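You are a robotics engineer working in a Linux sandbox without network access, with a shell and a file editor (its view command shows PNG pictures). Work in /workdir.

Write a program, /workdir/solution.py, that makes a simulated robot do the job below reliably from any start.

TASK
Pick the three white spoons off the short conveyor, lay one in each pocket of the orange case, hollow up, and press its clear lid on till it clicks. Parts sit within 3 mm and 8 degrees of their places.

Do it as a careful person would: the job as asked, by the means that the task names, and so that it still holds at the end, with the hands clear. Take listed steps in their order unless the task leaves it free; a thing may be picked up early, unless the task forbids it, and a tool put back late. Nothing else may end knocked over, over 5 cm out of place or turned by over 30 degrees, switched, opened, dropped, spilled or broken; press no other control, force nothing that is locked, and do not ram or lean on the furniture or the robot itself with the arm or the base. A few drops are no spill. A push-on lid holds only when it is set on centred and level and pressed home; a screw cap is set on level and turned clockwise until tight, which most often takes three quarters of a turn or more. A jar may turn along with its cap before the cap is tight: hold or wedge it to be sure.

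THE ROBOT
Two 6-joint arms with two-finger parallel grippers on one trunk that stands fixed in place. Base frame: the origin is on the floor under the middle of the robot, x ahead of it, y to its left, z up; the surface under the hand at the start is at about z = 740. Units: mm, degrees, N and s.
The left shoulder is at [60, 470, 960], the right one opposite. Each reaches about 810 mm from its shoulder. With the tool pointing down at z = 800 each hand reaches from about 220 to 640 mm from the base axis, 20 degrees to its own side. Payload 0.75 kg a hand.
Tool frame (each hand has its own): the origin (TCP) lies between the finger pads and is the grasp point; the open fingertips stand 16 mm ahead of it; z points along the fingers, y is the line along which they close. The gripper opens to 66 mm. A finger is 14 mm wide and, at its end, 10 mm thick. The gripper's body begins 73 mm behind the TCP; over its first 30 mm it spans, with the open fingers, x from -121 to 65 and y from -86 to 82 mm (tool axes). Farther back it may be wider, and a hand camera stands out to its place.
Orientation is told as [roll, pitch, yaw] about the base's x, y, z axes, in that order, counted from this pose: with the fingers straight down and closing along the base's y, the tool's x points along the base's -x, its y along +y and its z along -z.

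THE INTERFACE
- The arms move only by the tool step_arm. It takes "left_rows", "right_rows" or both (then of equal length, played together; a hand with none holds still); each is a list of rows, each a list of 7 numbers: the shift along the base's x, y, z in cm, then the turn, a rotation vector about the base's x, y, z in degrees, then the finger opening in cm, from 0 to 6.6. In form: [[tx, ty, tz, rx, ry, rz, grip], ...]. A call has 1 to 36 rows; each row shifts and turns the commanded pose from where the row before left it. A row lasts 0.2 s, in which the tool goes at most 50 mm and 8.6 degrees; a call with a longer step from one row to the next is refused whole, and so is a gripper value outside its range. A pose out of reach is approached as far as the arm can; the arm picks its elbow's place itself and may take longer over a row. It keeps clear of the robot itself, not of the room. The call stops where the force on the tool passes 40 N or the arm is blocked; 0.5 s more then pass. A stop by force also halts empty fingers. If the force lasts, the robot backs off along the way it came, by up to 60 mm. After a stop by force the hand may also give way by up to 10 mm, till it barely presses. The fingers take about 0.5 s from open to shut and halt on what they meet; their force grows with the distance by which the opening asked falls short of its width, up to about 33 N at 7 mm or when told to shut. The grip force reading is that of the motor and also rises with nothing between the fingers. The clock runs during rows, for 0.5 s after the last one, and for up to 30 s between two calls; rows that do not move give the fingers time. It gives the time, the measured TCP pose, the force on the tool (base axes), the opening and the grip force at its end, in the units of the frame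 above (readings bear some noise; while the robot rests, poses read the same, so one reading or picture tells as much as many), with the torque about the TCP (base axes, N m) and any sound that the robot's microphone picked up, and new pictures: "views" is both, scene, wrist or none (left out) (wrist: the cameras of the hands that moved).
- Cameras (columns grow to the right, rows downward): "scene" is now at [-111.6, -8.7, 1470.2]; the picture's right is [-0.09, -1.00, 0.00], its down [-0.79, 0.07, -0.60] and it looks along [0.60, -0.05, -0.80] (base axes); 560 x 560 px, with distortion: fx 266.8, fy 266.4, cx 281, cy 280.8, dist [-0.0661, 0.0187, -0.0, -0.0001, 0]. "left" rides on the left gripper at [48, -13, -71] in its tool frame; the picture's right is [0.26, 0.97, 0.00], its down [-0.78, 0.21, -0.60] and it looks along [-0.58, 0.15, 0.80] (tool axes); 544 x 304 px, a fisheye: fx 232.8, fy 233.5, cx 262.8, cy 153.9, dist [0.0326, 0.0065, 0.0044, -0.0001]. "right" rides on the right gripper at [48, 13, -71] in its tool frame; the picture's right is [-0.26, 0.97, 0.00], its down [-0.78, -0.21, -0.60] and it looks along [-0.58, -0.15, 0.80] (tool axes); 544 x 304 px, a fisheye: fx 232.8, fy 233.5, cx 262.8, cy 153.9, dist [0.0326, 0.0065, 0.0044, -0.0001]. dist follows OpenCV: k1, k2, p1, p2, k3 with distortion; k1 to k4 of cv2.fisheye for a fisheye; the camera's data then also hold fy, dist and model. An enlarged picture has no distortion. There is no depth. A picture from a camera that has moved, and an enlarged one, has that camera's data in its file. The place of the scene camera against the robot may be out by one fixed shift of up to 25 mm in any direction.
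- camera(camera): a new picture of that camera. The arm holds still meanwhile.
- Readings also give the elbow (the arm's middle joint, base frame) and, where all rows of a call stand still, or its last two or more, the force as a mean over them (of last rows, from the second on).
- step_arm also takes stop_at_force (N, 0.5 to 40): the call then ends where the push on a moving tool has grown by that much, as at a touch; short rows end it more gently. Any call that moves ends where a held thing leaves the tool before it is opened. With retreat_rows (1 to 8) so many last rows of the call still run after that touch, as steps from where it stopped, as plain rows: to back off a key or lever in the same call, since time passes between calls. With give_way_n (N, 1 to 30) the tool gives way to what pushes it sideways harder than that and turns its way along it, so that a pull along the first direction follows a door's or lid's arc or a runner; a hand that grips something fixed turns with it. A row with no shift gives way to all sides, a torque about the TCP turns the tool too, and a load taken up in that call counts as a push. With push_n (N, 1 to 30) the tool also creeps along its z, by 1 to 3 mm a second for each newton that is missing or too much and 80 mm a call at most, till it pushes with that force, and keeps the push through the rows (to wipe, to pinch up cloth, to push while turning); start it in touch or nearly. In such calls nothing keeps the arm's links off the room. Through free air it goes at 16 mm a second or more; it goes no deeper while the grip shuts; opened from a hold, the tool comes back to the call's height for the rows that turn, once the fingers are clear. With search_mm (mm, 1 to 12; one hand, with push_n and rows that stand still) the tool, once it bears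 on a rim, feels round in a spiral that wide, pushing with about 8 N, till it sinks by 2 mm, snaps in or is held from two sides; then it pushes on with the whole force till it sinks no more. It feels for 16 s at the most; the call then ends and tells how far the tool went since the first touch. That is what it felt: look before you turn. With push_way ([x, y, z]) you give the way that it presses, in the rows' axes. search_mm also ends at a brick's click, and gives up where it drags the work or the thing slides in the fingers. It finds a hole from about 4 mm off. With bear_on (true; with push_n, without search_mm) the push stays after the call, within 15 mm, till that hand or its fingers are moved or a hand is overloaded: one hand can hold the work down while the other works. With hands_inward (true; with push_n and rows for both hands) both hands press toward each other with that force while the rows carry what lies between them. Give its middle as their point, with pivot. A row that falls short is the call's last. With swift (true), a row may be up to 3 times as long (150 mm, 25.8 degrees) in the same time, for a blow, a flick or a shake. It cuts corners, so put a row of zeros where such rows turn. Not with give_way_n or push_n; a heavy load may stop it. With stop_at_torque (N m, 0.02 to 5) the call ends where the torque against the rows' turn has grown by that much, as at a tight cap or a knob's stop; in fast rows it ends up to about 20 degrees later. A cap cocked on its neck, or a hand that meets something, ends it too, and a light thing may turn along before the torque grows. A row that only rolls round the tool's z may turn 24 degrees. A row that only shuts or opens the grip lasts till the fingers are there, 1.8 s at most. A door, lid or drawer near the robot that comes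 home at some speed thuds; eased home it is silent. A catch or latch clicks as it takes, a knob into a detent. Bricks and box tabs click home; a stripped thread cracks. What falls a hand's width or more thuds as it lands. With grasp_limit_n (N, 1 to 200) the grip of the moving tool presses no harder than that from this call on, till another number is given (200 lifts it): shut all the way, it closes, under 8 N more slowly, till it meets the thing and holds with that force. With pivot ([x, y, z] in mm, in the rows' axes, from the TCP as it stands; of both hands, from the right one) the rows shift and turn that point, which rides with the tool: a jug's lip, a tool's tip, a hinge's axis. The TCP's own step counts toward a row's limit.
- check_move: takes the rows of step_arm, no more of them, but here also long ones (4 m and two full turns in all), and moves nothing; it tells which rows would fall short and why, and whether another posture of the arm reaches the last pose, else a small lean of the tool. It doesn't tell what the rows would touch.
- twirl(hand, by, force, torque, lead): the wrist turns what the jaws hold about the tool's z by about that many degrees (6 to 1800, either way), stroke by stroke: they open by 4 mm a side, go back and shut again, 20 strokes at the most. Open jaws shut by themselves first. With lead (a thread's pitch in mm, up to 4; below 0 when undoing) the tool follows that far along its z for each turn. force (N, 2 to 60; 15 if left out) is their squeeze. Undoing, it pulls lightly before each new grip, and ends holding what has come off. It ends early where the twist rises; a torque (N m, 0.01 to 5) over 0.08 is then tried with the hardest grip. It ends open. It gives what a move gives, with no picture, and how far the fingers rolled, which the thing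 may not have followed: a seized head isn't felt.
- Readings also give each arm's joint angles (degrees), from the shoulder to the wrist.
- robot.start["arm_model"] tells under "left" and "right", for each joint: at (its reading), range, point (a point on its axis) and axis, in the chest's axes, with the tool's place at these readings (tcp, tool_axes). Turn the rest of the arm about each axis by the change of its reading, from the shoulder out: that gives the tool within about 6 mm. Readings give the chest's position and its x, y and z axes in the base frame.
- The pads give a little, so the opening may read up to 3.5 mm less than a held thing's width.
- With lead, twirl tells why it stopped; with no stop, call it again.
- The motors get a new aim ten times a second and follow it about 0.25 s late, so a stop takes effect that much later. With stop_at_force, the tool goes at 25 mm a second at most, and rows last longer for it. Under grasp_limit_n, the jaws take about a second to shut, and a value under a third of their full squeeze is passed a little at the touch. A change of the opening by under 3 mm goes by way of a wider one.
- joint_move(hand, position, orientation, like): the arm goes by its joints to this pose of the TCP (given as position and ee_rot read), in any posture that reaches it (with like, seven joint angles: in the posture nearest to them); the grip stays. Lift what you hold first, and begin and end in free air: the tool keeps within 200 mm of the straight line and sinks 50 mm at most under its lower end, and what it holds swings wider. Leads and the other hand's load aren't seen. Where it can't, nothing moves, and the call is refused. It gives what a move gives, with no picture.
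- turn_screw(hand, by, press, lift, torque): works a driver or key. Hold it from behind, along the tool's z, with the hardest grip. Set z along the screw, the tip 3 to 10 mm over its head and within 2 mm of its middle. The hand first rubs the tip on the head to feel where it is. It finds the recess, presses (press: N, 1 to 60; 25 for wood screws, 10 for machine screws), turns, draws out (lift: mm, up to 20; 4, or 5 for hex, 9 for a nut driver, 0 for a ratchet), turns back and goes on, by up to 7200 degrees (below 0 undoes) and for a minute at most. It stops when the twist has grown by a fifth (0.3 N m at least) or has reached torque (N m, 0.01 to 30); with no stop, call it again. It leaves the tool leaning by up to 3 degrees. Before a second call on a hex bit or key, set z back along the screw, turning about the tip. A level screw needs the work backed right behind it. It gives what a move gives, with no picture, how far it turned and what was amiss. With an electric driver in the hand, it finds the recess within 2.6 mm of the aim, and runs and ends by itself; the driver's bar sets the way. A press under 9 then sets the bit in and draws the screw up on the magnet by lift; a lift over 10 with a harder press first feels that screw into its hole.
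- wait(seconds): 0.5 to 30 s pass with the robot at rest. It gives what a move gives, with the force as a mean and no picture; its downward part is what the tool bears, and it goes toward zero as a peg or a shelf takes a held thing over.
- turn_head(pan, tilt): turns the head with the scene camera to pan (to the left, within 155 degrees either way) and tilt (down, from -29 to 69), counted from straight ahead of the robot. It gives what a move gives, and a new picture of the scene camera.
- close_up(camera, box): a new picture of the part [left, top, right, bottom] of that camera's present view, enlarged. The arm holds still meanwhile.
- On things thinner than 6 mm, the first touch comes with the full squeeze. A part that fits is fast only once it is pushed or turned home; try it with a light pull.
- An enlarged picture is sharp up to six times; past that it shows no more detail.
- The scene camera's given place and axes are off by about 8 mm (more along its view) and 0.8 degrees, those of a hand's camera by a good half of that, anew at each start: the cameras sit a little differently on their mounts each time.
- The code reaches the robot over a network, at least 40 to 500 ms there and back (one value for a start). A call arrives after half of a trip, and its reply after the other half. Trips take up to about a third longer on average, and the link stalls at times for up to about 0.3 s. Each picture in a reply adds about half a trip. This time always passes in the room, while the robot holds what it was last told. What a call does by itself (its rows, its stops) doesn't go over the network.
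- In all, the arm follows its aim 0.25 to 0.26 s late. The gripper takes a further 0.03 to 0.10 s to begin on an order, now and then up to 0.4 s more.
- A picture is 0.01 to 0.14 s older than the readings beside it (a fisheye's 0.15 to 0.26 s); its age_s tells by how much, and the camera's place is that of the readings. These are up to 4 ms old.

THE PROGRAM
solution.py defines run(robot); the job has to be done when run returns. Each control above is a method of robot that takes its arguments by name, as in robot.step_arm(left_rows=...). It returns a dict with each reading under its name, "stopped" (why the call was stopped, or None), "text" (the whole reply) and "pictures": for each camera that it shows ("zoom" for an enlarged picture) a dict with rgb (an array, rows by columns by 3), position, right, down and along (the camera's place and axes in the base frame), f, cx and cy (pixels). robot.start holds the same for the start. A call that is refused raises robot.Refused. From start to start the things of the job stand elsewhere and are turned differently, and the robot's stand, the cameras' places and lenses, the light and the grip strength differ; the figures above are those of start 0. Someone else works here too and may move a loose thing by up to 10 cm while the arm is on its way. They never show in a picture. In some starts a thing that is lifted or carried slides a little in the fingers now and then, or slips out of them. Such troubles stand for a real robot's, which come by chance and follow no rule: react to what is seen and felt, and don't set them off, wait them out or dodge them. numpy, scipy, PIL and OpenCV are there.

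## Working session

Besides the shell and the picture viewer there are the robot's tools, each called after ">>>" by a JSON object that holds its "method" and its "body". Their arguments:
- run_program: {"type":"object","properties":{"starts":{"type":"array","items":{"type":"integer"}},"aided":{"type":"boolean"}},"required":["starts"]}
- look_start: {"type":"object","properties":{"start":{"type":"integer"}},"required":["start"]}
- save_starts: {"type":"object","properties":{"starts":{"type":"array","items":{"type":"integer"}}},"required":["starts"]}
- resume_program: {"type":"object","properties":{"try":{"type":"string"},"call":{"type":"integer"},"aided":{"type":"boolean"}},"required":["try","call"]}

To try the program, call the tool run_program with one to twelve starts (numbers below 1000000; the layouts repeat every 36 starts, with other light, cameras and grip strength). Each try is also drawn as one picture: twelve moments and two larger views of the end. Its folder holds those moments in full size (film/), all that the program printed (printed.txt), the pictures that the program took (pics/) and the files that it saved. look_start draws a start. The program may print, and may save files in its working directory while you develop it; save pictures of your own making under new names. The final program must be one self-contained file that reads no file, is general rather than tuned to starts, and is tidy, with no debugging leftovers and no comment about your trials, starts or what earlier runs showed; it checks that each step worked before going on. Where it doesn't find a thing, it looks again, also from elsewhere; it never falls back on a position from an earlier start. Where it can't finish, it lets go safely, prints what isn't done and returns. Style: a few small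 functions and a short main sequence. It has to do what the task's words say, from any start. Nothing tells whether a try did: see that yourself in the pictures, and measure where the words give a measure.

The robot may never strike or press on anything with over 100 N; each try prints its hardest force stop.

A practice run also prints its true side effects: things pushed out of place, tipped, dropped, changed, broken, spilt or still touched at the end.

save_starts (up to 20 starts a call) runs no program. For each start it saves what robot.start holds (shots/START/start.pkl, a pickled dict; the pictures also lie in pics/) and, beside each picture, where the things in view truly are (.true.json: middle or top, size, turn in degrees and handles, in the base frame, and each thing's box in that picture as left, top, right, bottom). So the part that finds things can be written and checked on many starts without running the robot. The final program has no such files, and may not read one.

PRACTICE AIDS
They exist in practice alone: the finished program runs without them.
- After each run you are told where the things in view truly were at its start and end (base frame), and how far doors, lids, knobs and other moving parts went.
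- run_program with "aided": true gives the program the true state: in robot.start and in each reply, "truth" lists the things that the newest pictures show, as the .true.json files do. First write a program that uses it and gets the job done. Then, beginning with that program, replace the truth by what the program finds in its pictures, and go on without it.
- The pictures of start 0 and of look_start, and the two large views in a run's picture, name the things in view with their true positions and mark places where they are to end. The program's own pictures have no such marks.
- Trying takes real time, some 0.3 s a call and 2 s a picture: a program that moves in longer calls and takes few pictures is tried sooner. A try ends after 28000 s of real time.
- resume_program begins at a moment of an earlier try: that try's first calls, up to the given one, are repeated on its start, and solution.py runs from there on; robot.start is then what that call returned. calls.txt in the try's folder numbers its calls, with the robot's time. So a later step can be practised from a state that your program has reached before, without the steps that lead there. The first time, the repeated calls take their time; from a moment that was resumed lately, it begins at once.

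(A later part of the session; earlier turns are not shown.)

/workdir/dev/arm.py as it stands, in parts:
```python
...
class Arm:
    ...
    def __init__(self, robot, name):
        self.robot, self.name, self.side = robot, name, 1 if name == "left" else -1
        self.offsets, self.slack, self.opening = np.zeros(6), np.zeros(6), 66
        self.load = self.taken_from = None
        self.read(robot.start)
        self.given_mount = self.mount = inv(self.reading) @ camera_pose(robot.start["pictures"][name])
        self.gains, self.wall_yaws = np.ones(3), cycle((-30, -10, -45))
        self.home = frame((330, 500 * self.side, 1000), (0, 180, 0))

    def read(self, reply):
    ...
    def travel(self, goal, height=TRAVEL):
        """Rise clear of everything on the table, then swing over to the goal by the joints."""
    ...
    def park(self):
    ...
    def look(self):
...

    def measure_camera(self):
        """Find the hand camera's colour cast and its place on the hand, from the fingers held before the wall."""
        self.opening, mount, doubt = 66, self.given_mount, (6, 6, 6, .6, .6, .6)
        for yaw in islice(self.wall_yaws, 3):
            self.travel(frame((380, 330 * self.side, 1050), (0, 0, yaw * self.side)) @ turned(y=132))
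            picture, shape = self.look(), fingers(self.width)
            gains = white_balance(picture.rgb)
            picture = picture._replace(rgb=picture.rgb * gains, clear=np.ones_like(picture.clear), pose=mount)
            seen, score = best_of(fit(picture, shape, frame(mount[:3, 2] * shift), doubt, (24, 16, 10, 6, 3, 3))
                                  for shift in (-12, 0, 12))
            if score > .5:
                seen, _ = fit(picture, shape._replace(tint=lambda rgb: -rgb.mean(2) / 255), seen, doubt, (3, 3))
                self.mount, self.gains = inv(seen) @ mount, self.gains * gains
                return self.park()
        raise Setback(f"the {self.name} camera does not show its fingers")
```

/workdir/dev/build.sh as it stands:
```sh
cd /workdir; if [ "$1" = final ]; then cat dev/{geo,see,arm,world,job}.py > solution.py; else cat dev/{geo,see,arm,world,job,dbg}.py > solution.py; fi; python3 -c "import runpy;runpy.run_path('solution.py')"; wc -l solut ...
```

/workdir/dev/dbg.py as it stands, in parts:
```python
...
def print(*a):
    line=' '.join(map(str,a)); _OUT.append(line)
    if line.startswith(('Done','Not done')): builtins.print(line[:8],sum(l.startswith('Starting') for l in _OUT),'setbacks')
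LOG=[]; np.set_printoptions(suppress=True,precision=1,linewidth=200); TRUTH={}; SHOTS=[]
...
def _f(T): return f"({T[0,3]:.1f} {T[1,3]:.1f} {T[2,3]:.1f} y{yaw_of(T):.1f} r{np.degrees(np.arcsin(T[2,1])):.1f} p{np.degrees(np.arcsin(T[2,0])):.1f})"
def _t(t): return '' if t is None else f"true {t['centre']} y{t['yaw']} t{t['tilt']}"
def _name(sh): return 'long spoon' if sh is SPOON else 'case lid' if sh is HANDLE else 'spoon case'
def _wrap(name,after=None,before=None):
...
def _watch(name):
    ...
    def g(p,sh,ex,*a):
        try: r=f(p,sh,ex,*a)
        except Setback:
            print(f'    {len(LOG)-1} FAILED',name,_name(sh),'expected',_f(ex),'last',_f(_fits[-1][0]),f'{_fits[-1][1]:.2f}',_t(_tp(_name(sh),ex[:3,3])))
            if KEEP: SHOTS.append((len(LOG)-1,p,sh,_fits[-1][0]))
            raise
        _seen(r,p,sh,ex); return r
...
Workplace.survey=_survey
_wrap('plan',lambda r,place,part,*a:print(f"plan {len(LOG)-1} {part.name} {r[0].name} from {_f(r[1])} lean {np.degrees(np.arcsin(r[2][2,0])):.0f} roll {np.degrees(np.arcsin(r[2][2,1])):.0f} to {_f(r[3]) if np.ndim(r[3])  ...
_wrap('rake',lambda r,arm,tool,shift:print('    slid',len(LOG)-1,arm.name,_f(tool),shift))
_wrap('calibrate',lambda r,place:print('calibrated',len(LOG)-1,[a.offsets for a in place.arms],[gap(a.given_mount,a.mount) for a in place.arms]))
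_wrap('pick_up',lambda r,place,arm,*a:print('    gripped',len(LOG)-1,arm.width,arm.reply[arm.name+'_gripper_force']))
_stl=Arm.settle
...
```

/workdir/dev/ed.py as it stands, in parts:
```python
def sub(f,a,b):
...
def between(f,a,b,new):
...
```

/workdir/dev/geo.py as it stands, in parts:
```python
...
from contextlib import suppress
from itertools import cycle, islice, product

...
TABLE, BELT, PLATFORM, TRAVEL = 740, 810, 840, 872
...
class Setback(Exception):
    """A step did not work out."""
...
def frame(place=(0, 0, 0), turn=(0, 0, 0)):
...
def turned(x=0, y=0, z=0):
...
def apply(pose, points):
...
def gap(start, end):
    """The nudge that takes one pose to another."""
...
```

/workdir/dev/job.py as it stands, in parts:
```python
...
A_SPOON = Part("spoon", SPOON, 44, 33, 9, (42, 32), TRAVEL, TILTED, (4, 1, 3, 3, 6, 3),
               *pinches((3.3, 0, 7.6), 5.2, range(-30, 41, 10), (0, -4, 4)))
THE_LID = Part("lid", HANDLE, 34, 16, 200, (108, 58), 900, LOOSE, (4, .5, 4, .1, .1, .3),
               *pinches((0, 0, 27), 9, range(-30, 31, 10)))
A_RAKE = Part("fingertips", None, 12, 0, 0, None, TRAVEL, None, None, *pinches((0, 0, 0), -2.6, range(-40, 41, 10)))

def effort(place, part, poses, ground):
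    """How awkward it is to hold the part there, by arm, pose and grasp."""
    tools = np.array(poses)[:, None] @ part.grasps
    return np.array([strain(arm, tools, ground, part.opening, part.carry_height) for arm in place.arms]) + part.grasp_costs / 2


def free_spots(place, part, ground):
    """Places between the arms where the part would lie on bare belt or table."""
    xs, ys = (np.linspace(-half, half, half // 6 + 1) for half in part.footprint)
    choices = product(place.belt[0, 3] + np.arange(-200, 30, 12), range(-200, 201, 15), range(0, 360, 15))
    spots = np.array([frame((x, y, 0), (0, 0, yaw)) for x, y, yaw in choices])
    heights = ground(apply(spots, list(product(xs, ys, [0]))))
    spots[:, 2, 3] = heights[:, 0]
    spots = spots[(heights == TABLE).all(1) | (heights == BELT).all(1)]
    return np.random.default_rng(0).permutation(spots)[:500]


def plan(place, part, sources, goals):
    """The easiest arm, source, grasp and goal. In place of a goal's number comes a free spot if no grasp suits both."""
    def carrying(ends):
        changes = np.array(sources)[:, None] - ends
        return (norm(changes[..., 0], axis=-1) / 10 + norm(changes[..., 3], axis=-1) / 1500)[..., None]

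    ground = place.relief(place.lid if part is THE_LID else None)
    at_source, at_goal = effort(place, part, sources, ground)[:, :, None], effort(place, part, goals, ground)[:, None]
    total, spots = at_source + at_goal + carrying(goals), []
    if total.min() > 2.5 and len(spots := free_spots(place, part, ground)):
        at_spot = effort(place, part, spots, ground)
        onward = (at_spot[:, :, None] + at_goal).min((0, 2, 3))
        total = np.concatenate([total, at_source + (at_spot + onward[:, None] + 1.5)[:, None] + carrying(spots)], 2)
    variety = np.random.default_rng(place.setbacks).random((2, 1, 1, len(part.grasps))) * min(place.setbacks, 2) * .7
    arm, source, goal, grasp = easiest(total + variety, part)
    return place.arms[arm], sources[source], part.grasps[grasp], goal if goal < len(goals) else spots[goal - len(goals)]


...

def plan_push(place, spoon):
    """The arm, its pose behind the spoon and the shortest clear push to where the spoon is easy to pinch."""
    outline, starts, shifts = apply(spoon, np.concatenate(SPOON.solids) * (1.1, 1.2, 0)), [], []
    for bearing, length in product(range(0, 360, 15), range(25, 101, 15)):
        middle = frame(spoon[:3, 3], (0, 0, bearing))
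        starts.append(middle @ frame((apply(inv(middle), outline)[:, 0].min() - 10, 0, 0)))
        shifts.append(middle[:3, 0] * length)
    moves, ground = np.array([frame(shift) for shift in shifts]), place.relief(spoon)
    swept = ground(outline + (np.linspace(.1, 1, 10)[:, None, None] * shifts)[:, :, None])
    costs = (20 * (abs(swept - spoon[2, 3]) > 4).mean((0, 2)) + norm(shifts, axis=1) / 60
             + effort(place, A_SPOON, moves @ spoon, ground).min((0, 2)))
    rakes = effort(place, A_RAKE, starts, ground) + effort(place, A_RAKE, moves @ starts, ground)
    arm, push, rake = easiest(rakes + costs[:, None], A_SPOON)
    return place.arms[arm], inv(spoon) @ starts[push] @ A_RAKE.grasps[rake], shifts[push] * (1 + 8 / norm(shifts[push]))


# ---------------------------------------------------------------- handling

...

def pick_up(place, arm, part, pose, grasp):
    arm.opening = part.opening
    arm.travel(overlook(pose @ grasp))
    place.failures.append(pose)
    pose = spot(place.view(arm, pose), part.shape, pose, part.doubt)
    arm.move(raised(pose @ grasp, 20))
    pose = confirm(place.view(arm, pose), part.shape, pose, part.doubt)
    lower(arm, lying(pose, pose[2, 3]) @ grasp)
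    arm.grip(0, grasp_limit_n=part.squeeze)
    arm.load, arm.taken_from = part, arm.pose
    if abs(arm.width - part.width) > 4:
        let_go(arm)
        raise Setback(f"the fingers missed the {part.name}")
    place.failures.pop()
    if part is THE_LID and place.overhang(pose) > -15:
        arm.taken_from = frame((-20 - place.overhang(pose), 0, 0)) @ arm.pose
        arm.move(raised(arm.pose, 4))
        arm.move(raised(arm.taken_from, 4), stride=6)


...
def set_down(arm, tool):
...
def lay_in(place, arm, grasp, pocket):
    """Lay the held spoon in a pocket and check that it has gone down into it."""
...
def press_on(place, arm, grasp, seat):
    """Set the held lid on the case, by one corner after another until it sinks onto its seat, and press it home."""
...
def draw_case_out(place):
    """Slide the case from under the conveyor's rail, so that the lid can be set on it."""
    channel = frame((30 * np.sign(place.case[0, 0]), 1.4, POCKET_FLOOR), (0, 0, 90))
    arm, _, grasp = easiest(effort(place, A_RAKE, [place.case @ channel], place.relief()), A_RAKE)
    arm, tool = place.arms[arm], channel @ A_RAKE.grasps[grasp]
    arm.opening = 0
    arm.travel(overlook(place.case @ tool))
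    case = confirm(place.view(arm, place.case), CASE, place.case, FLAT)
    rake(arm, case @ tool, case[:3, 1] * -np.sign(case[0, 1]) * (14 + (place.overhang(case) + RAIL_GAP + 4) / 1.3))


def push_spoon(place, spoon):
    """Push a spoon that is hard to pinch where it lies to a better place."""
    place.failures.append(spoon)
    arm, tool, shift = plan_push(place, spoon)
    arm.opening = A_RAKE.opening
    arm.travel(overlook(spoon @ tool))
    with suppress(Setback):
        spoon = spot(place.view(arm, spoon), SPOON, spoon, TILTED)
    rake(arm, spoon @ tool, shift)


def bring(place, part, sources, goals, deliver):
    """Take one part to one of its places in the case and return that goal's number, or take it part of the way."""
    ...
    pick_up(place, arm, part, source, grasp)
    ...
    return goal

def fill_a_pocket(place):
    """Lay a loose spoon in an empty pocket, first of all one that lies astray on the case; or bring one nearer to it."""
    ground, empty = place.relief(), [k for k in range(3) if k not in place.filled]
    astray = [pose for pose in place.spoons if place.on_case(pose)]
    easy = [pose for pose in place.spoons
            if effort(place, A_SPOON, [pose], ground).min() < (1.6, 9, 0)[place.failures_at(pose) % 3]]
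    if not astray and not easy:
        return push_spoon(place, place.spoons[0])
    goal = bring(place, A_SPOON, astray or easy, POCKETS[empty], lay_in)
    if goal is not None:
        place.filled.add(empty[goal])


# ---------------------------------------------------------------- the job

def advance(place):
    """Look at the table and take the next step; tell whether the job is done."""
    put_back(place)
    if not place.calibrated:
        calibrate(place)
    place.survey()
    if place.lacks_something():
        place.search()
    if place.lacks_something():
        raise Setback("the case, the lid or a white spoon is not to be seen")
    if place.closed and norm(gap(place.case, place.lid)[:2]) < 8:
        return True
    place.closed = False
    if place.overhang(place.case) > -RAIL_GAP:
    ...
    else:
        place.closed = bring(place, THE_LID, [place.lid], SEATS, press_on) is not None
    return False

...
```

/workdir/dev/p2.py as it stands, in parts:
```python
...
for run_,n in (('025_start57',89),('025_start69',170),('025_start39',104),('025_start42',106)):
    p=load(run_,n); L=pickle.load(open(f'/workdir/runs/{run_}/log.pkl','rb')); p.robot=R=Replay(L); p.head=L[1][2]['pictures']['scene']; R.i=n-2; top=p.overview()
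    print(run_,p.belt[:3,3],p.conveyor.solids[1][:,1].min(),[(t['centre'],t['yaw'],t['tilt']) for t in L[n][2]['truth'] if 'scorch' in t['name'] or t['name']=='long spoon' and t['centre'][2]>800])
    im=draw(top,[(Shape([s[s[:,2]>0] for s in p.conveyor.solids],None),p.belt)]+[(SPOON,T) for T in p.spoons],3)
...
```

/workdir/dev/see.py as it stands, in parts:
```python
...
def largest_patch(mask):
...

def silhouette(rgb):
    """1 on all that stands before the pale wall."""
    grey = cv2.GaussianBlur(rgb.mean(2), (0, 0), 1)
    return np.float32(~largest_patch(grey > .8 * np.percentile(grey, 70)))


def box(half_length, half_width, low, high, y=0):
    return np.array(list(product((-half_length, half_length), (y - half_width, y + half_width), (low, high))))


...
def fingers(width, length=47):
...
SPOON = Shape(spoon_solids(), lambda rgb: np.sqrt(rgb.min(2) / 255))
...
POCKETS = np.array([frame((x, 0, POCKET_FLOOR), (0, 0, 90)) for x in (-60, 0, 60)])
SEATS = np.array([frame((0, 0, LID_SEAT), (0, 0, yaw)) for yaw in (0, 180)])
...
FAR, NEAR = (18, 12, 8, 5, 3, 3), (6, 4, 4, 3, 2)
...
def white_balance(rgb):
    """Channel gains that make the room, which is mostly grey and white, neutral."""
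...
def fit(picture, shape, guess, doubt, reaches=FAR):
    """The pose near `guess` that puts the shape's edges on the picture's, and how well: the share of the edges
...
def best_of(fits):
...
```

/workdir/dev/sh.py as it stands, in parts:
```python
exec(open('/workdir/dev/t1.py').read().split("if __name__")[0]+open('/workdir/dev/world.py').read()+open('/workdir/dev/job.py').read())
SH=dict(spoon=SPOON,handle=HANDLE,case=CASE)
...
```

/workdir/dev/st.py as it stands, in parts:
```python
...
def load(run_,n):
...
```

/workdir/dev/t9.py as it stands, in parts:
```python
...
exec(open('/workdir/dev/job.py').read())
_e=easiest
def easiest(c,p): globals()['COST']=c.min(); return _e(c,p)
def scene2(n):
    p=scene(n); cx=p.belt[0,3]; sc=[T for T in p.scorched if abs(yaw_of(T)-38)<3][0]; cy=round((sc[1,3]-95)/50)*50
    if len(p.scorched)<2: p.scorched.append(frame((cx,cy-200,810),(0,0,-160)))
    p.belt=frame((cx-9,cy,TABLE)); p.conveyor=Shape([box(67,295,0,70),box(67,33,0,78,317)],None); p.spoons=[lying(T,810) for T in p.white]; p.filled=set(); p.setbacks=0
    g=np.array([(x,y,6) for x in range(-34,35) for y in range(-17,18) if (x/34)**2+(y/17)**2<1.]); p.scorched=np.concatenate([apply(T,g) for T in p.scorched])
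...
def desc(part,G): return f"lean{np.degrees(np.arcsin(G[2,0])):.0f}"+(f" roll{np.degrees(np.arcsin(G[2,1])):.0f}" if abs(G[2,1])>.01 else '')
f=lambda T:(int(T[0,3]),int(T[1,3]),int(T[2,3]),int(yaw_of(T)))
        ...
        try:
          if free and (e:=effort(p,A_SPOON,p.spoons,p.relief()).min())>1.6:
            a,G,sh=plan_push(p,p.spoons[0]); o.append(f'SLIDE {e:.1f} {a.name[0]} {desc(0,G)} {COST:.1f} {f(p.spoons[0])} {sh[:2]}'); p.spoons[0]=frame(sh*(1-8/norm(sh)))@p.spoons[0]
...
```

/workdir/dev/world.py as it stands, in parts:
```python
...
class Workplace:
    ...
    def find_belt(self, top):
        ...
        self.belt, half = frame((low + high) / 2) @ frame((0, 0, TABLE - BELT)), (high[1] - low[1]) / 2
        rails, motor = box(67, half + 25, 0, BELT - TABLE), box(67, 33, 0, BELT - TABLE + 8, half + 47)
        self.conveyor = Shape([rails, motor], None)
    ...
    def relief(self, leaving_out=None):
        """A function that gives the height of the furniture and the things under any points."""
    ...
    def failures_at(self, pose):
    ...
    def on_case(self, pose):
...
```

```bash
cd /workdir/dev; export OMP_NUM_THREADS=1; python3 - <<'E'
from ed import *
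between('see.py','def silhouette(rgb):','def box(','''def silhouette(rgb):
    """1 on all that stands before the pale, even wall."""
    grey = cv2.GaussianBlur(rgb.mean(2), (0, 0), 1.5)
    even = (np.hypot(*np.gradient(grey)) < .8) & (grey > .7 * np.percentile(grey, 70))
    wall = largest_patch(cv2.erode(np.uint8(even), np.ones((5, 5))))
    return 1 - cv2.dilate(np.float32(wall), cv2.getStructuringElement(cv2.MORPH_ELLIPSE, (13, 13)))


''')
between('arm.py','    def measure_camera(self):','        raise Setback(f"the {self.name} camera does not show its','''    def measure_camera(self):
        """Find the hand camera's colour cast and its place on the hand, from two like views of the fingers."""
        self.opening, mounts, doubt = 66, [], (6, 6, 6, .6, .6, .6)
        for yaw in (-30, -45, -15, -55):
            self.travel(frame((380, 330 * self.side, 1050), (0, 0, yaw * self.side)) @ turned(y=132))
            picture, shape = self.look(), fingers(self.width)
            self.gains = self.gains * white_balance(picture.rgb)
            picture = picture._replace(clear=np.ones_like(picture.clear), pose=self.given_mount)
            seen, _ = best_of(fit(picture, shape, frame(picture.pose[:3, 2] * shift), doubt, (24, 16, 10, 6, 3, 3))
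                              for shift in (-12, 0, 12))
            seen, score = fit(picture, shape._replace(tint=lambda rgb: -rgb.mean(2) / 255), seen, doubt, NEAR)
            if score > .45:
                self.mount = inv(seen) @ self.given_mount
                if any(norm(gap(self.mount, other)) < 1.5 for other in mounts):
                    return self.park()
                mounts.append(self.mount)
''')
sub('arm.py','''        self.offsets, self.slack, self.opening = np.zeros(6), np.zeros(6), 66''','''        self.offsets, self.slack, self.opening, self.gains = np.zeros(6), np.zeros(6), 66, np.ones(3)''')
sub('arm.py','''        self.gains, self.wall_yaws = np.ones(3), cycle((-30, -10, -45))
''','')
sub('geo.py','import cycle, islice','import islice')
sub('world.py','box(67, 33, 0, BELT - TABLE + 8, half + 47)','box(67, 33, 0, BELT - TABLE + 4, half + 47)')
between('job.py','def plan(place','# ---------------------------------------------------------------- handling','''def routes(place, part, goals, ground):
    """Where the part may be put, the goals and then free spots, and the cost from there on by arm, place and grasp."""
    spots = free_spots(place, part, ground)
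    at_spot = effort(place, part, spots, ground)
    costs = at_goal = effort(place, part, goals, ground) - abs(goals[:, 1:2, 3]) / 300
    for _ in range(2):
        onward = (at_spot + costs.min(1, keepdims=True)).min((0, 2))
        costs = np.concatenate([at_goal, at_spot + onward[:, None] + 2], 1)
    return np.r_[goals, spots], costs


def plan_carry(place, part, source, goals, limit=np.inf):
    """The easiest carry toward a goal. It ends on a free spot where no grasp suits both the source and a goal."""
    ground = place.relief(source)
    (stops, costs), at_source = routes(place, part, goals, ground), effort(place, part, [source], ground)
    way = norm((source - stops)[..., 0], axis=1) / 10 + norm((source - stops)[..., 3], axis=1) / 1500
    variety = np.random.default_rng(place.setbacks).random(at_source.shape) * min(place.setbacks, 2) * .7
    costs = costs + np.where(at_source < limit, at_source + variety, np.inf) + way[:, None]
    arm, stop, grasp = np.unravel_index(costs.argmin(), costs.shape)
    return Carry(costs.min(), place.arms[arm], part, source, part.grasps[grasp], stops[stop], stop if stop < len(goals) else None)


def easiest(costs):
    if not np.isfinite(costs.min()):
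        raise Setback("no hand reaches the thing that has to be slid")
    return np.unravel_index(costs.argmin(), costs.shape)


def plan_push(place, spoon, goals):
    """The arm, its pose behind the spoon and the shortest clear push to where the spoon is easy to pinch."""
    outline, starts, shifts = apply(spoon, np.concatenate(SPOON.solids) * (1.1, 1.2, 0)), [], []
    for bearing, length in product(range(0, 360, 15), range(25, 101, 15)):
        middle = frame(spoon[:3, 3], (0, 0, bearing))
        starts.append(middle @ frame((apply(inv(middle), outline)[:, 0].min() - 10, 0, 0)))
        shifts.append(middle[:3, 0] * length)
    moves, ground = np.array([frame(shift) for shift in shifts]), place.relief(spoon)
    swept = ground(outline + (np.linspace(.1, 1, 10)[:, None, None] * shifts)[:, :, None])
    onward = effort(place, A_SPOON, moves @ spoon, ground) + routes(place, A_SPOON, goals, ground)[1].min(1, keepdims=True) / 2
    costs = 20 * (abs(swept - spoon[2, 3]) > 3).mean((0, 2)) + norm(shifts, axis=1) / 60 + onward.min((0, 2))
    rakes = effort(place, A_RAKE, starts, ground) + effort(place, A_RAKE, moves @ starts, ground)
    arm, push, rake = easiest(rakes + costs[:, None])
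    return place.arms[arm], inv(spoon) @ starts[push] @ A_RAKE.grasps[rake], shifts[push] * (1 + 8 / norm(shifts[push]))


''')
sub('job.py','''

def effort(place''','''Carry = namedtuple("Carry", "cost arm part source grasp stop goal")


def effort(place''')
sub('job.py',"place.relief()), A_RAKE)","place.relief()))")
sub('job.py',"def push_spoon(place, spoon):","def push_spoon(place, spoon, goals):")
sub('job.py',"plan_push(place, spoon)\n","plan_push(place, spoon, goals)\n")
between('job.py','def bring(','# ---------------------------------------------------------------- the job','''def fill_a_pocket(place):
    """Lay a loose spoon in an empty pocket, first of all one that lies astray on the case; or bring one nearer to it."""
    empty = [k for k in range(3) if k not in place.filled]
    spoons, goals = [pose for pose in place.spoons if place.on_case(pose)] or place.spoons, place.case @ POCKETS[empty]
    carries = [plan_carry(place, A_SPOON, pose, goals, (1.8, 9, 0)[place.failures_at(pose) % 3]) for pose in spoons]
    carry = min(carries, key=lambda carry: carry.cost)
    if np.isinf(carry.cost):
        return push_spoon(place, min(spoons, key=place.failures_at), goals)
    pick_up(place, carry)
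    if carry.goal is None:
        return set_down(carry.arm, carry.stop @ carry.grasp)
    lay_in(place, carry.arm, carry.grasp, POCKETS[empty[carry.goal]])
    place.filled.add(empty[carry.goal])


def close_case(place):
    """Press the lid on, or bring it nearer to the case."""
    carry = plan_carry(place, THE_LID, place.lid, place.case @ SEATS)
    if np.isinf(carry.cost):
        raise Setback("no hand can take the lid to the case")
    pick_up(place, carry)
    if carry.goal is None:
        return set_down(carry.arm, carry.stop @ carry.grasp)
    press_on(place, carry.arm, carry.grasp, SEATS[carry.goal])
    place.closed = True


''')
sub('job.py',"        place.closed = bring(place, THE_LID, [place.lid], SEATS, press_on) is not None\n","        close_case(place)\n")
sub('job.py',"""def pick_up(place, arm, part, pose, grasp):
""","""def pick_up(place, carry):
    arm, part, pose, grasp = carry[1:5]
""")
sub('job.py',"permutation(spots)[:500]","permutation(spots)[:1000]")
between('dbg.py',"_wrap('plan',","_wrap('rake'","""_wrap('pick_up',None,lambda place,r:print(f"plan {len(LOG)-1} {r.part.name} {r.arm.name} cost {r.cost:.1f} from {_f(r.source)} lean {np.degrees(np.arcsin(r.grasp[2,0])):.0f} roll {np.degrees(np.arcsin(r.grasp[2,1])):.0f} to {_f(r.stop)} {r.goal}"))
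""")
sub('dbg.py',"lambda r,place,arm,*a:print('    gripped',len(LOG)-1,arm.width,arm.reply[arm.name+'_gripper_force'])","lambda r,place,c:print('    gripped',len(LOG)-1,c.arm.width,c.arm.reply[c.arm.name+'_gripper_force'])")
between('t9.py',"_e=easiest","def scene2","_e=easiest\ndef easiest(c): globals()['COST']=c.min(); return _e(c)\n")
sub('t9.py',"box(67,295,0,70),box(67,33,0,78,317)","box(67,284,0,70),box(67,33,0,74,306)")
between('t9.py',"          if free and","        except Setback","""          goals=p.case@POCKETS[free]
          c=min((plan_carry(p,A_SPOON,T,goals,1.8) for T in p.spoons),key=lambda c:c.cost) if free else plan_carry(p,THE_LID,p.lid,p.case@SEATS)
          if free and np.isinf(c.cost):
            a,G,sh=plan_push(p,p.spoons[0],goals); o.append(f'SLIDE {a.name[0]} {desc(0,G)} {COST:.1f} {f(p.spoons[0])} {sh[:2].round()}'); p.spoons[0]=frame(sh*(1-8/norm(sh)))@p.spoons[0]; continue
          o.append(('' if free else 'LID ')+f'{c.arm.name[0]} {desc(0,c.grasp)} {c.cost:.1f}'+(f' {f(c.source)}->{f(c.stop)}' if c.goal is None else ''))
          if free:
            p.spoons=[T for T in p.spoons if T is not c.source]
            if c.goal is None: p.spoons.append(c.stop)
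            else: p.filled.add(free[c.goal])
          elif c.goal is None: p.lid=c.stop
          else: break
""")
E
cd ..; (python3 dev/t9.py $(seq 0 17) > /tmp/a.txt 2>&1 & python3 dev/t9.py $(seq 18 35) > /tmp/b.txt 2>&1; wait); cat /tmp/a.txt /tmp/b.txt | sed 's/lean//g; s/, /,/g'
```

```text
0 drag [-25.  -9. -12.] 0.2 | l -0 -0.0 | r 20 0.6 | l 30 1.0 | LID r 30 1.2 8
1 l -0 -0.0 | r -0 0.2 | r -10 0.7 | LID r -10 0.5 9
2 l -0 -0.3 | l 40 0.9 | r 30 roll4 5.5 (542,-93,810,-66)->(509,10,810,-90) | l 30 0.8 | LID l 30 2.3 10
3 l -0 -0.5 | l 20 -0.0 | l 30 2.5 (554,24,810,163)->(521,130,810,180) | l -0 0.0 | LID r 10 1.8 (373,-141,740,90)->(365,-50,740,90) | LID l 10 -0.2 10
4 l -0 -0.1 | r -0 0.2 | r -20 1.0 | LID r -10 0.6 9
5 l -0 -0.1 | r 20 0.6 | r -30 1.6 | LID r 30 0.8 8
6 l -0 -0.7 | l 20 0.1 | r 10 1.8 (506,-109,810,-11)->(291,25,740,90) | l 10 -0.3 | LID l -20 1.4 11
7 drag [-22.  -2. -10.] 0.1 | r 10 -0.2 | r -0 0.2 | l 10 0.3 | LID r -0 0.0 10
8 drag [-29.   1.   8.] 0.1 | l -0 -0.2 | r 20 0.8 | l 30 3.1 (494,42,810,-117)->(459,70,810,-90) | l -0 0.0 | LID r 20 0.7 9
9 drag [-6.  1.  3.] 0.1 | l -0 -1.0 | l -0 -0.4 | l 30 1.9 (484,-12,810,92)->(459,100,810,90) | l -0 -0.6 | LID l -0 -0.8 11
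10 drag [-9. -1. -4.] 0.0 | l -0 -0.4 | l -30 0.8 | r 20 2.4 (510,-120,810,85)->(459,10,810,90) | l 10 0.2 | LID r -0 1.8 (347,-103,740,-104)->(315,-65,740,-90) | LID l 10 -0.2 11
11 l -0 -0.2 | l 10 0.4 | r -0 0.6 | LID r 20 0.8 8
12 drag [-21.   9.  10.] 0.1 | l 10 0.0 | r -0 0.3 | r -20 0.8 | LID r -0 0.4 9
13 l 20 0.3 | r 30 0.6 | r -0 2.8 (542,-162,810,-76)->(377,-65,740,-14) | l 20 0.6 | LID r 30 1.1 9
14 drag [-17.  -5.  -8.] 0.1 | l -0 -0.4 | r -0 1.8 (493,-126,810,-178)->(303,-5,740,180) | l -0 -0.1 | r 30 2.8 (537,-12,810,-112)->(459,25,810,-90) | l 10 0.1 | LID r -0 2.1 (345,-172,740,-118)->(315,-95,740,-90) | LID l 20 0.2 14
15 l -0 -0.3 | r 10 0.3 | l 30 2.6 (487,-23,810,164)->(483,160,810,180) | l -0 0.1 | LID r 10 0.1 9
16 l -0 -0.2 | r -10 0.4 | SLIDE r 10 1.5 (512,-65,810,-52) [ 0. 33.] | l -30 1.3 | LID r 20 0.8 12
17 l -0 -0.4 | r -20 2.2 (525,-69,810,52)->(341,25,740,90) | l -0 -0.3 | l 30 2.6 (556,16,810,163)->(533,85,810,165) | l -10 0.2 | LID r -0 1.7 (419,-64,740,-98)->(365,-35,740,-90) | LID l 10 -0.3 13
18 drag [-3. -1. -1.] 0.1 | l -0 0.3 | r 20 2.3 (556,-132,810,149)->(533,-170,810,135) | r 10 0.3 | SLIDE r 40 2.9 (545,-42,810,-72) [-48.   0.] | l 30 1.2 | LID r 10 0.3 13
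19 l -0 -0.2 | r -0 0.6 | l -20 2.4 (486,1,810,140)->(483,160,810,135) | l -0 0.0 | LID r 20 0.3 10
20 l -0 -0.5 | l -30 0.7 | r 10 1.8 (482,-100,810,-65)->(303,10,740,-75) | l -0 -0.1 | LID r 10 1.7 (350,-210,740,108)->(315,-50,740,90) | LID l 10 -0.4 12
21 l 10 -0.2 | r 20 0.8 | r 30 4.9 (547,-66,810,95)->(521,-20,810,0) | l 40 1.8 | LID r 30 1.2 9
22 drag [-5.  0.  2.] 0.1 | l -0 -0.2 | r -0 0.3 | l -20 0.5 | LID r 10 0.5 8
23 l -0 -0.7 | r 20 2.5 (501,-10,810,25)->(459,10,810,90) | l 10 0.2 | l 30 roll4 4.4 (545,82,810,34)->(483,115,810,29) | l 10 -0.3 | LID l 10 -0.2 12
24 l -0 -0.4 | r 20 2.0 (543,-115,810,93)->(341,10,740,90) | l -0 -0.2 | l 30 2.5 (527,11,810,169)->(521,160,810,180) | l -0 0.1 | LID r -0 2.0 (405,-101,740,-106)->(365,-65,740,-90) | LID l 20 -0.0 13
25 l -0 -0.5 | r -0 1.9 (502,-126,810,-155)->(303,10,740,180) | l -0 -0.3 | r -30 2.4 | LID l 30 0.9 11
26 l -0 -0.5 | l -30 0.8 | r 30 2.6 (483,-121,810,178)->(471,25,810,180) | l 10 -0.1 | LID l 10 -0.2 10
27 l -0 -0.4 | l -30 1.0 | r 30 3.7 (532,39,810,-119)->(459,40,810,-90) | l 10 -0.0 | LID r -0 1.9 (346,-144,740,-119)->(315,-65,740,-90) | LID l 10 -0.2 10
28 drag [-14.  -6.  -7.] 0.0 | l -0 -0.2 | r 10 0.3 | r -20 2.8 (497,-3,810,-147)->(303,-50,740,180) | l -0 0.4 | LID r 20 2.5 10
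29 l -0 -0.8 | l -0 -0.5 | l 20 1.9 (466,-14,810,-91)->(459,100,810,-90) | l -0 -0.4 | LID l -0 -0.6 9
30 l 10 -0.1 | l 30 1.0 | r 10 1.0 | LID r 20 0.6 6
31 l -0 -0.5 | r -0 1.7 (497,-98,810,-111)->(303,-5,740,-105) | l -0 -0.3 | r 20 2.5 (503,3,810,26)->(315,25,740,90) | l -0 -0.3 | LID r -0 1.5 (370,-85,740,-113)->(327,-35,740,-90) | LID l 10 -0.4 13
32 drag [-9. -3. -4.] 0.0 | l -0 -0.4 | l 10 0.2 | l -30 1.1 | LID r -0 1.7 (328,-142,740,-102)->(315,-50,740,-90) | LID l 10 -0.3 9
33 drag [-6. -2. -3.] 0.0 | l -0 -0.2 | r 30 0.8 | r 10 2.4 (552,-125,810,161)->(365,-20,740,165) | l 10 0.2 | LID r -0 3.3 (422,-170,740,-62)->(365,-110,740,-90) | LID l 30 1.2 10
34 l -0 -0.4 | l -30 0.9 | SLIDE r 30 2.6 (540,-67,810,-59) [ 0. 63.] | l -30 1.3 | LID l 20 0.3 10
35 l -10 -0.3 | r 10 2.0 (550,-158,810,-114)->(341,-5,740,-90) | l -0 -0.0 | l 40 3.3 (536,-47,810,157)->(521,115,810,180) | l 10 -0.1 | LID r -0 2.1 (420,-181,740,-108)->(365,-80,740,-90) | LID l 20 0.3 12
```

```bash
cd /workdir; bash dev/build.sh; cat > dev/j.py <<'E'
"""judge from the last truth: j.py RUNPREFIX"""
import pickle,sys,glob,numpy as np,re
for d in sorted(glob.glob(f'/workdir/runs/{sys.argv[1]}*')):
    L=pickle.load(open(d+'/log.pkl','rb')); tr=next((r['truth'] for k,kw,r in L[::-1] if r.get('truth')),None); t0=L[0][2].get('truth')
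    o=''
    if tr:
        c=[t for t in tr if t['name']=='spoon case'][0]; a=np.radians(c['yaw']); R=np.array([[np.cos(a),np.sin(a)],[-np.sin(a),np.cos(a)]]); c0=[t for t in t0 if t['name']=='spoon case'][0]
        for t in tr:
            if t['name']=='long spoon':
                e=R@np.subtract(t['centre'],c['centre'])[:2]; k=round(e[0]/60); o+=f" [{e[0]-60*k:+.1f} {e[1]:+.1f} z{t['centre'][2]:.0f} y{(t['yaw']-c['yaw']-90+180)%360-180:.0f} t{t['tilt']}]"
            if t['name']=='case lid': o+=f" lid z{t['centre'][2]:.0f}"
        o+=f" case moved {np.linalg.norm(np.subtract(c['centre'],c0['centre'])):.0f} {c['yaw']-c0['yaw']:.0f}"
    T=open(d+'/dbg.txt').read().splitlines()
    print(d.split('/')[-1],T[-1][:8],o)
    for i,l in enumerate(T):
        if l.startswith('Starting'): print('     ',l[25:70],'|',T[i-1].strip()[:150])
        elif l.startswith('  #') and 'snap' not in l: print('     ',l.strip()[:130])
E
python3 dev/j.py 025_start38;  python3 dev/j.py 025_start59; python3 dev/j.py 025_start70
```

```text
1050 solution.py
025_start38 Done: th  [-0.2 +1.6 z758 y0 t0] [+1.2 +0.7 z758 y0 t0] [-0.3 +0.6 z758 y-2 t0] lid z771 case moved 7 1
      a thing is no longer where it was | 39 FAILED spot long spoon expected (507.0 221.8 809.9 y131.8 r0.0 p0.0) last (476.3 197.8 809.7 y142.9 r-0.1 p-0.8) 0.07 true [539.0, 266.0, 813.0] y1
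      the fingers missed the spoon | settle 74 4 [-0.9  1.   4.   0.4  0.3 -0.1] [-4.5, 3.7, -0.9]
025_start59 Done: th  [-1.0 +0.0 z758 y0 t0] [+0.0 +2.0 z758 y0 t0] [-1.0 +2.0 z758 y1 t0] lid z771 case moved 6 0
      a thing does not look as expected | 160 FAILED confirm spoon case expected (352.8 213.5 737.0 y-90.4 r0.1 p0.1) last (352.3 214.1 736.7 y-90.0 r0.1 p0.1) 0.22 true [349.0, 217.0, 750.0] 
      a thing does not look as expected | 186 FAILED confirm spoon case expected (352.6 214.1 736.4 y-90.4 r0.2 p0.1) last (352.4 214.5 737.1 y-90.2 r0.2 p0.1) 0.23 true [349.0, 217.0, 750.0] 
025_start70 Done: th  [+2.0 +2.0 z758 y-1 t0] [-0.0 +1.0 z758 y-1 t0] [+1.0 +2.0 z758 y0 t0] lid z771 case moved 9 0
      a thing is no longer where it was | 39 FAILED spot long spoon expected (532.0 281.9 809.8 y-92.7 r0.0 p-0.0) last (318.3 264.7 740.0 y-98.3 r-0.2 p-0.2) 0.05 true [508.0, 217.0, 814.0] y
      something holds the fingers up | settle 134 4 [ 0.3 -1.3  5.  -0.2  0.2 -0.2] [-6.6, 5.0, -1.8]
```

>>> {"method": "run_program", "body": {"starts": [39,42,54,57,69,40,41,43,46,48], "aided": true}}

```text
start 39: the program ran to its end; ended at 378 s after 179 calls; force stops 0; side effects: none; picture: runs/026_start39/film.png
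truly, at the start (base frame, mm): spoon case middle [386.0, 166.0, 750.0], turned -91.0 degrees; long spoon middle [532.0, 363.0, 814.0], turned -51.0 degrees; long spoon middle [544.0, 109.0, 814.0], turned -83.0 degrees; long spoon middle [554.0, 24.0, 814.0], turned 162.0 degrees; case lid middle [373.0, -141.0, 757.0], turned 90.0 degrees; long scorched spoon middle [555.0, 195.0, 814.0], turned 38.0 degrees; long scorched spoon middle [550.0, -100.0, 814.0], turned -160.0 degrees
truly, at the end (base frame, mm): spoon case middle [380.0, 171.0, 750.0], turned -91.0 degrees; long spoon middle [383.0, 230.0, 758.0], turned -2.0 degrees; long spoon middle [381.0, 171.0, 758.0], turned -2.0 degrees; long spoon middle [378.0, 112.0, 758.0], turned -2.0 degrees; case lid middle [380.0, 171.0, 771.0], turned 89.0 degrees; long scorched spoon middle [555.0, 195.0, 814.0], turned 38.0 degrees
Done: th 0 setbacks

start 42: the program ran to its end; ended at 517 s after 232 calls; force stops 0; side effects: none; picture: runs/026_start42/film.png
truly, at the start (base frame, mm): spoon case middle [344.0, 207.0, 750.0], turned 103.0 degrees; long spoon middle [479.0, 258.0, 814.0], turned -159.0 degrees; long spoon middle [485.0, 2.0, 814.0], turned 157.0 degrees; long spoon middle [506.0, -109.0, 814.0], turned -11.0 degrees; case lid middle [356.0, -82.0, 757.0], turned -103.0 degrees; long scorched spoon middle [505.0, 95.0, 814.0], turned 38.0 degrees; long scorched spoon middle [500.0, -200.0, 814.0], turned -160.0 degrees
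truly, at the end (base frame, mm): spoon case middle [336.0, 203.0, 750.0], turned 101.0 degrees; long spoon middle [326.0, 262.0, 758.0], turned -170.0 degrees; long spoon middle [348.0, 144.0, 758.0], turned -169.0 degrees; long spoon middle [337.0, 202.0, 758.0], turned -169.0 degrees; case lid middle [336.0, 203.0, 771.0], turned 101.0 degrees; door lever middle [672.0, 661.0, 1021.0], turned to -0.0 degrees (shut 0.0, open 40.0); long scorched spoon middle [500.0, -200.0, 814.0], turned -160.0 degrees
truly, parts that move: door lever turns from 0 (shut) to 40 (open) degrees: -0 at the start, -0 to -0 on the way, -0 at the end
Done: th 1 setbacks

start 54: the program ran to its end; ended at 596 s after 261 calls; force stops 0; side effects: none; picture: runs/026_start54/film.png
truly, at the start (base frame, mm): spoon case middle [401.0, 23.0, 750.0], turned -79.0 degrees; long spoon middle [541.0, 143.0, 814.0], turned 172.0 degrees; long spoon middle [545.0, -42.0, 814.0], turned -72.0 degrees; long spoon middle [556.0, -132.0, 814.0], turned 149.0 degrees; case lid middle [371.0, -226.0, 757.0], turned -92.0 degrees; long scorched spoon middle [550.0, -250.0, 814.0], turned -160.0 degrees; long scorched spoon middle [555.0, 45.0, 814.0], turned 38.0 degrees
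truly, at the end (base frame, mm): spoon case middle [381.0, 25.0, 750.0], turned -81.0 degrees; long spoon middle [371.0, 85.0, 758.0], turned 9.0 degrees; long spoon middle [383.0, 25.0, 758.0], turned 9.0 degrees; long spoon middle [393.0, -34.0, 758.0], turned 8.0 degrees; case lid middle [381.0, 25.0, 771.0], turned -81.0 degrees; long scorched spoon middle [550.0, -250.0, 814.0], turned -160.0 degrees; door lever middle [722.0, 612.0, 1021.0], turned to -0.0 degrees (shut 0.0, open 40.0)
truly, parts that move: door lever turns from 0 (shut) to 40 (open) degrees: -0 at the start, -0 to -0 on the way, -0 at the end
Done: th 2 setbacks

start 57: the program ran to its end; ended at 412 s after 192 calls; force stops 0; side effects: none; picture: runs/026_start57/film.png
truly, at the start (base frame, mm): spoon case middle [411.0, 73.0, 750.0], turned -92.0 degrees; long spoon middle [542.0, 193.0, 814.0], turned 46.0 degrees; long spoon middle [547.0, -66.0, 814.0], turned 95.0 degrees; long spoon middle [542.0, -167.0, 814.0], turned 49.0 degrees; case lid middle [394.0, -161.0, 757.0], turned -82.0 degrees; long scorched spoon middle [550.0, -250.0, 814.0], turned -160.0 degrees; long scorched spoon middle [555.0, 45.0, 814.0], turned 38.0 degrees
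truly, at the end (base frame, mm): spoon case middle [405.0, 80.0, 750.0], turned -92.0 degrees; long spoon middle [408.0, 139.0, 758.0], turned -2.0 degrees; long spoon middle [406.0, 79.0, 758.0], turned -2.0 degrees; long spoon middle [403.0, 19.0, 758.0], turned -1.0 degrees; case lid middle [405.0, 80.0, 771.0], turned 88.0 degrees; long scorched spoon middle [550.0, -250.0, 814.0], turned -160.0 degrees; door lever middle [722.0, 611.0, 1021.0], turned to -0.0 degrees (shut 0.0, open 40.0)
truly, parts that move: door lever turns from 0 (shut) to 40 (open) degrees: -0 at the start, -0 to -0 on the way, -0 at the end
Done: th 3 setbacks

start 69: the program ran to its end; ended at 433 s after 199 calls; force stops 0; side effects: none; picture: runs/026_start69/film.png
truly, at the start (base frame, mm): spoon case middle [391.0, 120.0, 750.0], turned -69.0 degrees; long spoon middle [539.0, 163.0, 814.0], turned -44.0 degrees; long spoon middle [552.0, -125.0, 814.0], turned 161.0 degrees; long spoon middle [545.0, -208.0, 814.0], turned -24.0 degrees; case lid middle [422.0, -170.0, 757.0], turned -62.0 degrees; long scorched spoon middle [550.0, -300.0, 814.0], turned -160.0 degrees; long scorched spoon middle [555.0, -5.0, 814.0], turned 38.0 degrees
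truly, at the end (base frame, mm): spoon case middle [379.0, 120.0, 750.0], turned -72.0 degrees; long spoon middle [361.0, 179.0, 758.0], turned 20.0 degrees; long spoon middle [381.0, 120.0, 758.0], turned 19.0 degrees; long spoon middle [399.0, 63.0, 758.0], turned 18.0 degrees; case lid middle [379.0, 120.0, 771.0], turned -72.0 degrees; long scorched spoon middle [550.0, -300.0, 814.0], turned -160.0 degrees; door lever middle [722.0, 561.0, 1021.0], turned to -0.0 degrees (shut 0.0, open 40.0)
truly, parts that move: door lever turns from 0 (shut) to 40 (open) degrees: -0 at the start, -0 to -0 on the way, -0 at the end
Done: th 0 setbacks

start 40: the program ran to its end; ended at 338 s after 153 calls; force stops 0; side effects: none; picture: runs/026_start40/film.png
truly, at the start (base frame, mm): spoon case middle [307.0, 74.0, 750.0], turned -95.0 degrees; long spoon middle [426.0, 172.0, 814.0], turned -106.0 degrees; long spoon middle [436.0, -62.0, 814.0], turned 93.0 degrees; long spoon middle [403.0, -168.0, 814.0], turned -11.0 degrees; case lid middle [303.0, -222.0, 757.0], turned -103.0 degrees; long scorched spoon middle [455.0, 45.0, 814.0], turned 38.0 degrees; long scorched spoon middle [450.0, -250.0, 814.0], turned -160.0 degrees
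truly, at the end (base frame, mm): spoon case middle [296.0, 78.0, 750.0], turned -92.0 degrees; long spoon middle [299.0, 139.0, 758.0], turned -3.0 degrees; long spoon middle [297.0, 79.0, 758.0], turned -2.0 degrees; long spoon middle [295.0, 19.0, 758.0], turned -2.0 degrees; case lid middle [296.0, 78.0, 771.0], turned -92.0 degrees; door lever middle [622.0, 611.0, 1021.0], turned to -0.0 degrees (shut 0.0, open 40.0); long scorched spoon middle [450.0, -250.0, 814.0], turned -160.0 degrees
truly, parts that move: door lever turns from 0 (shut) to 40 (open) degrees: -0 at the start, -0 to -0 on the way, -0 at the end
Done: th 0 setbacks

start 41: the program ran to its end; ended at 349 s after 155 calls; force stops 0; side effects: none; picture: runs/026_start41/film.png
truly, at the start (base frame, mm): spoon case middle [382.0, 71.0, 750.0], turned 103.0 degrees; long spoon middle [555.0, 189.0, 814.0], turned 131.0 degrees; long spoon middle [548.0, -35.0, 814.0], turned 175.0 degrees; long spoon middle [556.0, -141.0, 814.0], turned -78.0 degrees; case lid middle [368.0, -174.0, 757.0], turned -91.0 degrees; long scorched spoon middle [550.0, -250.0, 814.0], turned -160.0 degrees; long scorched spoon middle [555.0, 45.0, 814.0], turned 38.0 degrees
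truly, at the end (base frame, mm): spoon case middle [374.0, 74.0, 750.0], turned 102.0 degrees; long spoon middle [360.0, 133.0, 758.0], turned -168.0 degrees; long spoon middle [374.0, 74.0, 758.0], turned -168.0 degrees; long spoon middle [387.0, 16.0, 758.0], turned -167.0 degrees; case lid middle [374.0, 74.0, 771.0], turned -78.0 degrees; long scorched spoon middle [550.0, -250.0, 814.0], turned -160.0 degrees; door lever middle [722.0, 611.0, 1021.0], turned to -0.0 degrees (shut 0.0, open 40.0)
truly, parts that move: door lever turns from 0 (shut) to 40 (open) degrees: -0 at the start, -0 to -0 on the way, -0 at the end
Done: th 0 setbacks

start 43: the program ran to its end; ended at 382 s after 192 calls; force stops 0; side effects: none; picture: runs/026_start43/film.png
truly, at the start (base frame, mm): spoon case middle [385.0, -81.0, 750.0], turned 100.0 degrees; long spoon middle [500.0, 72.0, 814.0], turned -169.0 degrees; long spoon middle [505.0, -105.0, 814.0], turned -47.0 degrees; long spoon middle [500.0, -201.0, 814.0], turned -70.0 degrees; case lid middle [343.0, -326.0, 757.0], turned 75.0 degrees; long scorched spoon middle [505.0, -5.0, 814.0], turned 38.0 degrees; long scorched spoon middle [500.0, -300.0, 814.0], turned -160.0 degrees
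truly, at the end (base frame, mm): spoon case middle [355.0, -78.0, 750.0], turned 90.0 degrees; long spoon middle [354.0, -78.0, 758.0], turned 180.0 degrees; long spoon middle [355.0, -19.0, 758.0], turned 179.0 degrees; long spoon middle [354.0, -139.0, 758.0], turned 180.0 degrees; case lid middle [355.0, -78.0, 771.0], turned 90.0 degrees; long scorched spoon middle [500.0, -300.0, 814.0], turned -160.0 degrees; door lever middle [672.0, 562.0, 1021.0], turned to -0.0 degrees (shut 0.0, open 40.0)
truly, parts that move: door lever turns from 0 (shut) to 40 (open) degrees: -0 at the start, -0 to -0 on the way, -0 at the end
Done: th 1 setbacks

start 46: the program ran to its end; ended at 444 s after 207 calls; force stops 0; side effects: none; picture: runs/026_start46/film.png
truly, at the start (base frame, mm): spoon case middle [360.0, 147.0, 750.0], turned 101.0 degrees; long spoon middle [504.0, 257.0, 814.0], turned -32.0 degrees; long spoon middle [490.0, -14.0, 814.0], turned 168.0 degrees; long spoon middle [510.0, -120.0, 814.0], turned 85.0 degrees; case lid middle [347.0, -103.0, 757.0], turned -103.0 degrees; long scorched spoon middle [500.0, -200.0, 814.0], turned -160.0 degrees; long scorched spoon middle [505.0, 95.0, 814.0], turned 38.0 degrees
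truly, at the end (base frame, mm): spoon case middle [344.0, 148.0, 750.0], turned 97.0 degrees; long spoon middle [338.0, 208.0, 758.0], turned -174.0 degrees; long spoon middle [351.0, 88.0, 758.0], turned -173.0 degrees; long spoon middle [344.0, 148.0, 758.0], turned -172.0 degrees; case lid middle [344.0, 148.0, 771.0], turned -83.0 degrees; door lever middle [672.0, 662.0, 1021.0], turned to -0.0 degrees (shut 0.0, open 40.0); long scorched spoon middle [500.0, -200.0, 814.0], turned -160.0 degrees
truly, parts that move: door lever turns from 0 (shut) to 40 (open) degrees: -0 at the start, -0 to -0 on the way, -0 at the end
Done: th 1 setbacks

start 48: the program ran to its end; ended at 384 s after 178 calls; force stops 0; side effects: none; picture: runs/026_start48/film.png
truly, at the start (base frame, mm): spoon case middle [357.0, 11.0, 750.0], turned 62.0 degrees; long spoon middle [498.0, 156.0, 814.0], turned 75.0 degrees; long spoon middle [487.0, -38.0, 814.0], turned 161.0 degrees; long spoon middle [500.0, -168.0, 814.0], turned -78.0 degrees; case lid middle [355.0, -288.0, 757.0], turned -61.0 degrees; long scorched spoon middle [505.0, 45.0, 814.0], turned 38.0 degrees; long scorched spoon middle [500.0, -250.0, 814.0], turned -160.0 degrees
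truly, at the end (base frame, mm): spoon case middle [331.0, -22.0, 750.0], turned 72.0 degrees; long spoon middle [350.0, 35.0, 758.0], turned 161.0 degrees; long spoon middle [331.0, -24.0, 758.0], turned 162.0 degrees; long spoon middle [312.0, -80.0, 758.0], turned 163.0 degrees; case lid middle [331.0, -22.0, 771.0], turned -108.0 degrees; door lever middle [672.0, 611.0, 1021.0], turned to -0.0 degrees (shut 0.0, open 40.0); long scorched spoon middle [500.0, -250.0, 814.0], turned -160.0 degrees
truly, parts that move: door lever turns from 0 (shut) to 40 (open) degrees: -0 at the start, -0 to -0 on the way, -0 at the end
Done: th 1 setbacks
```

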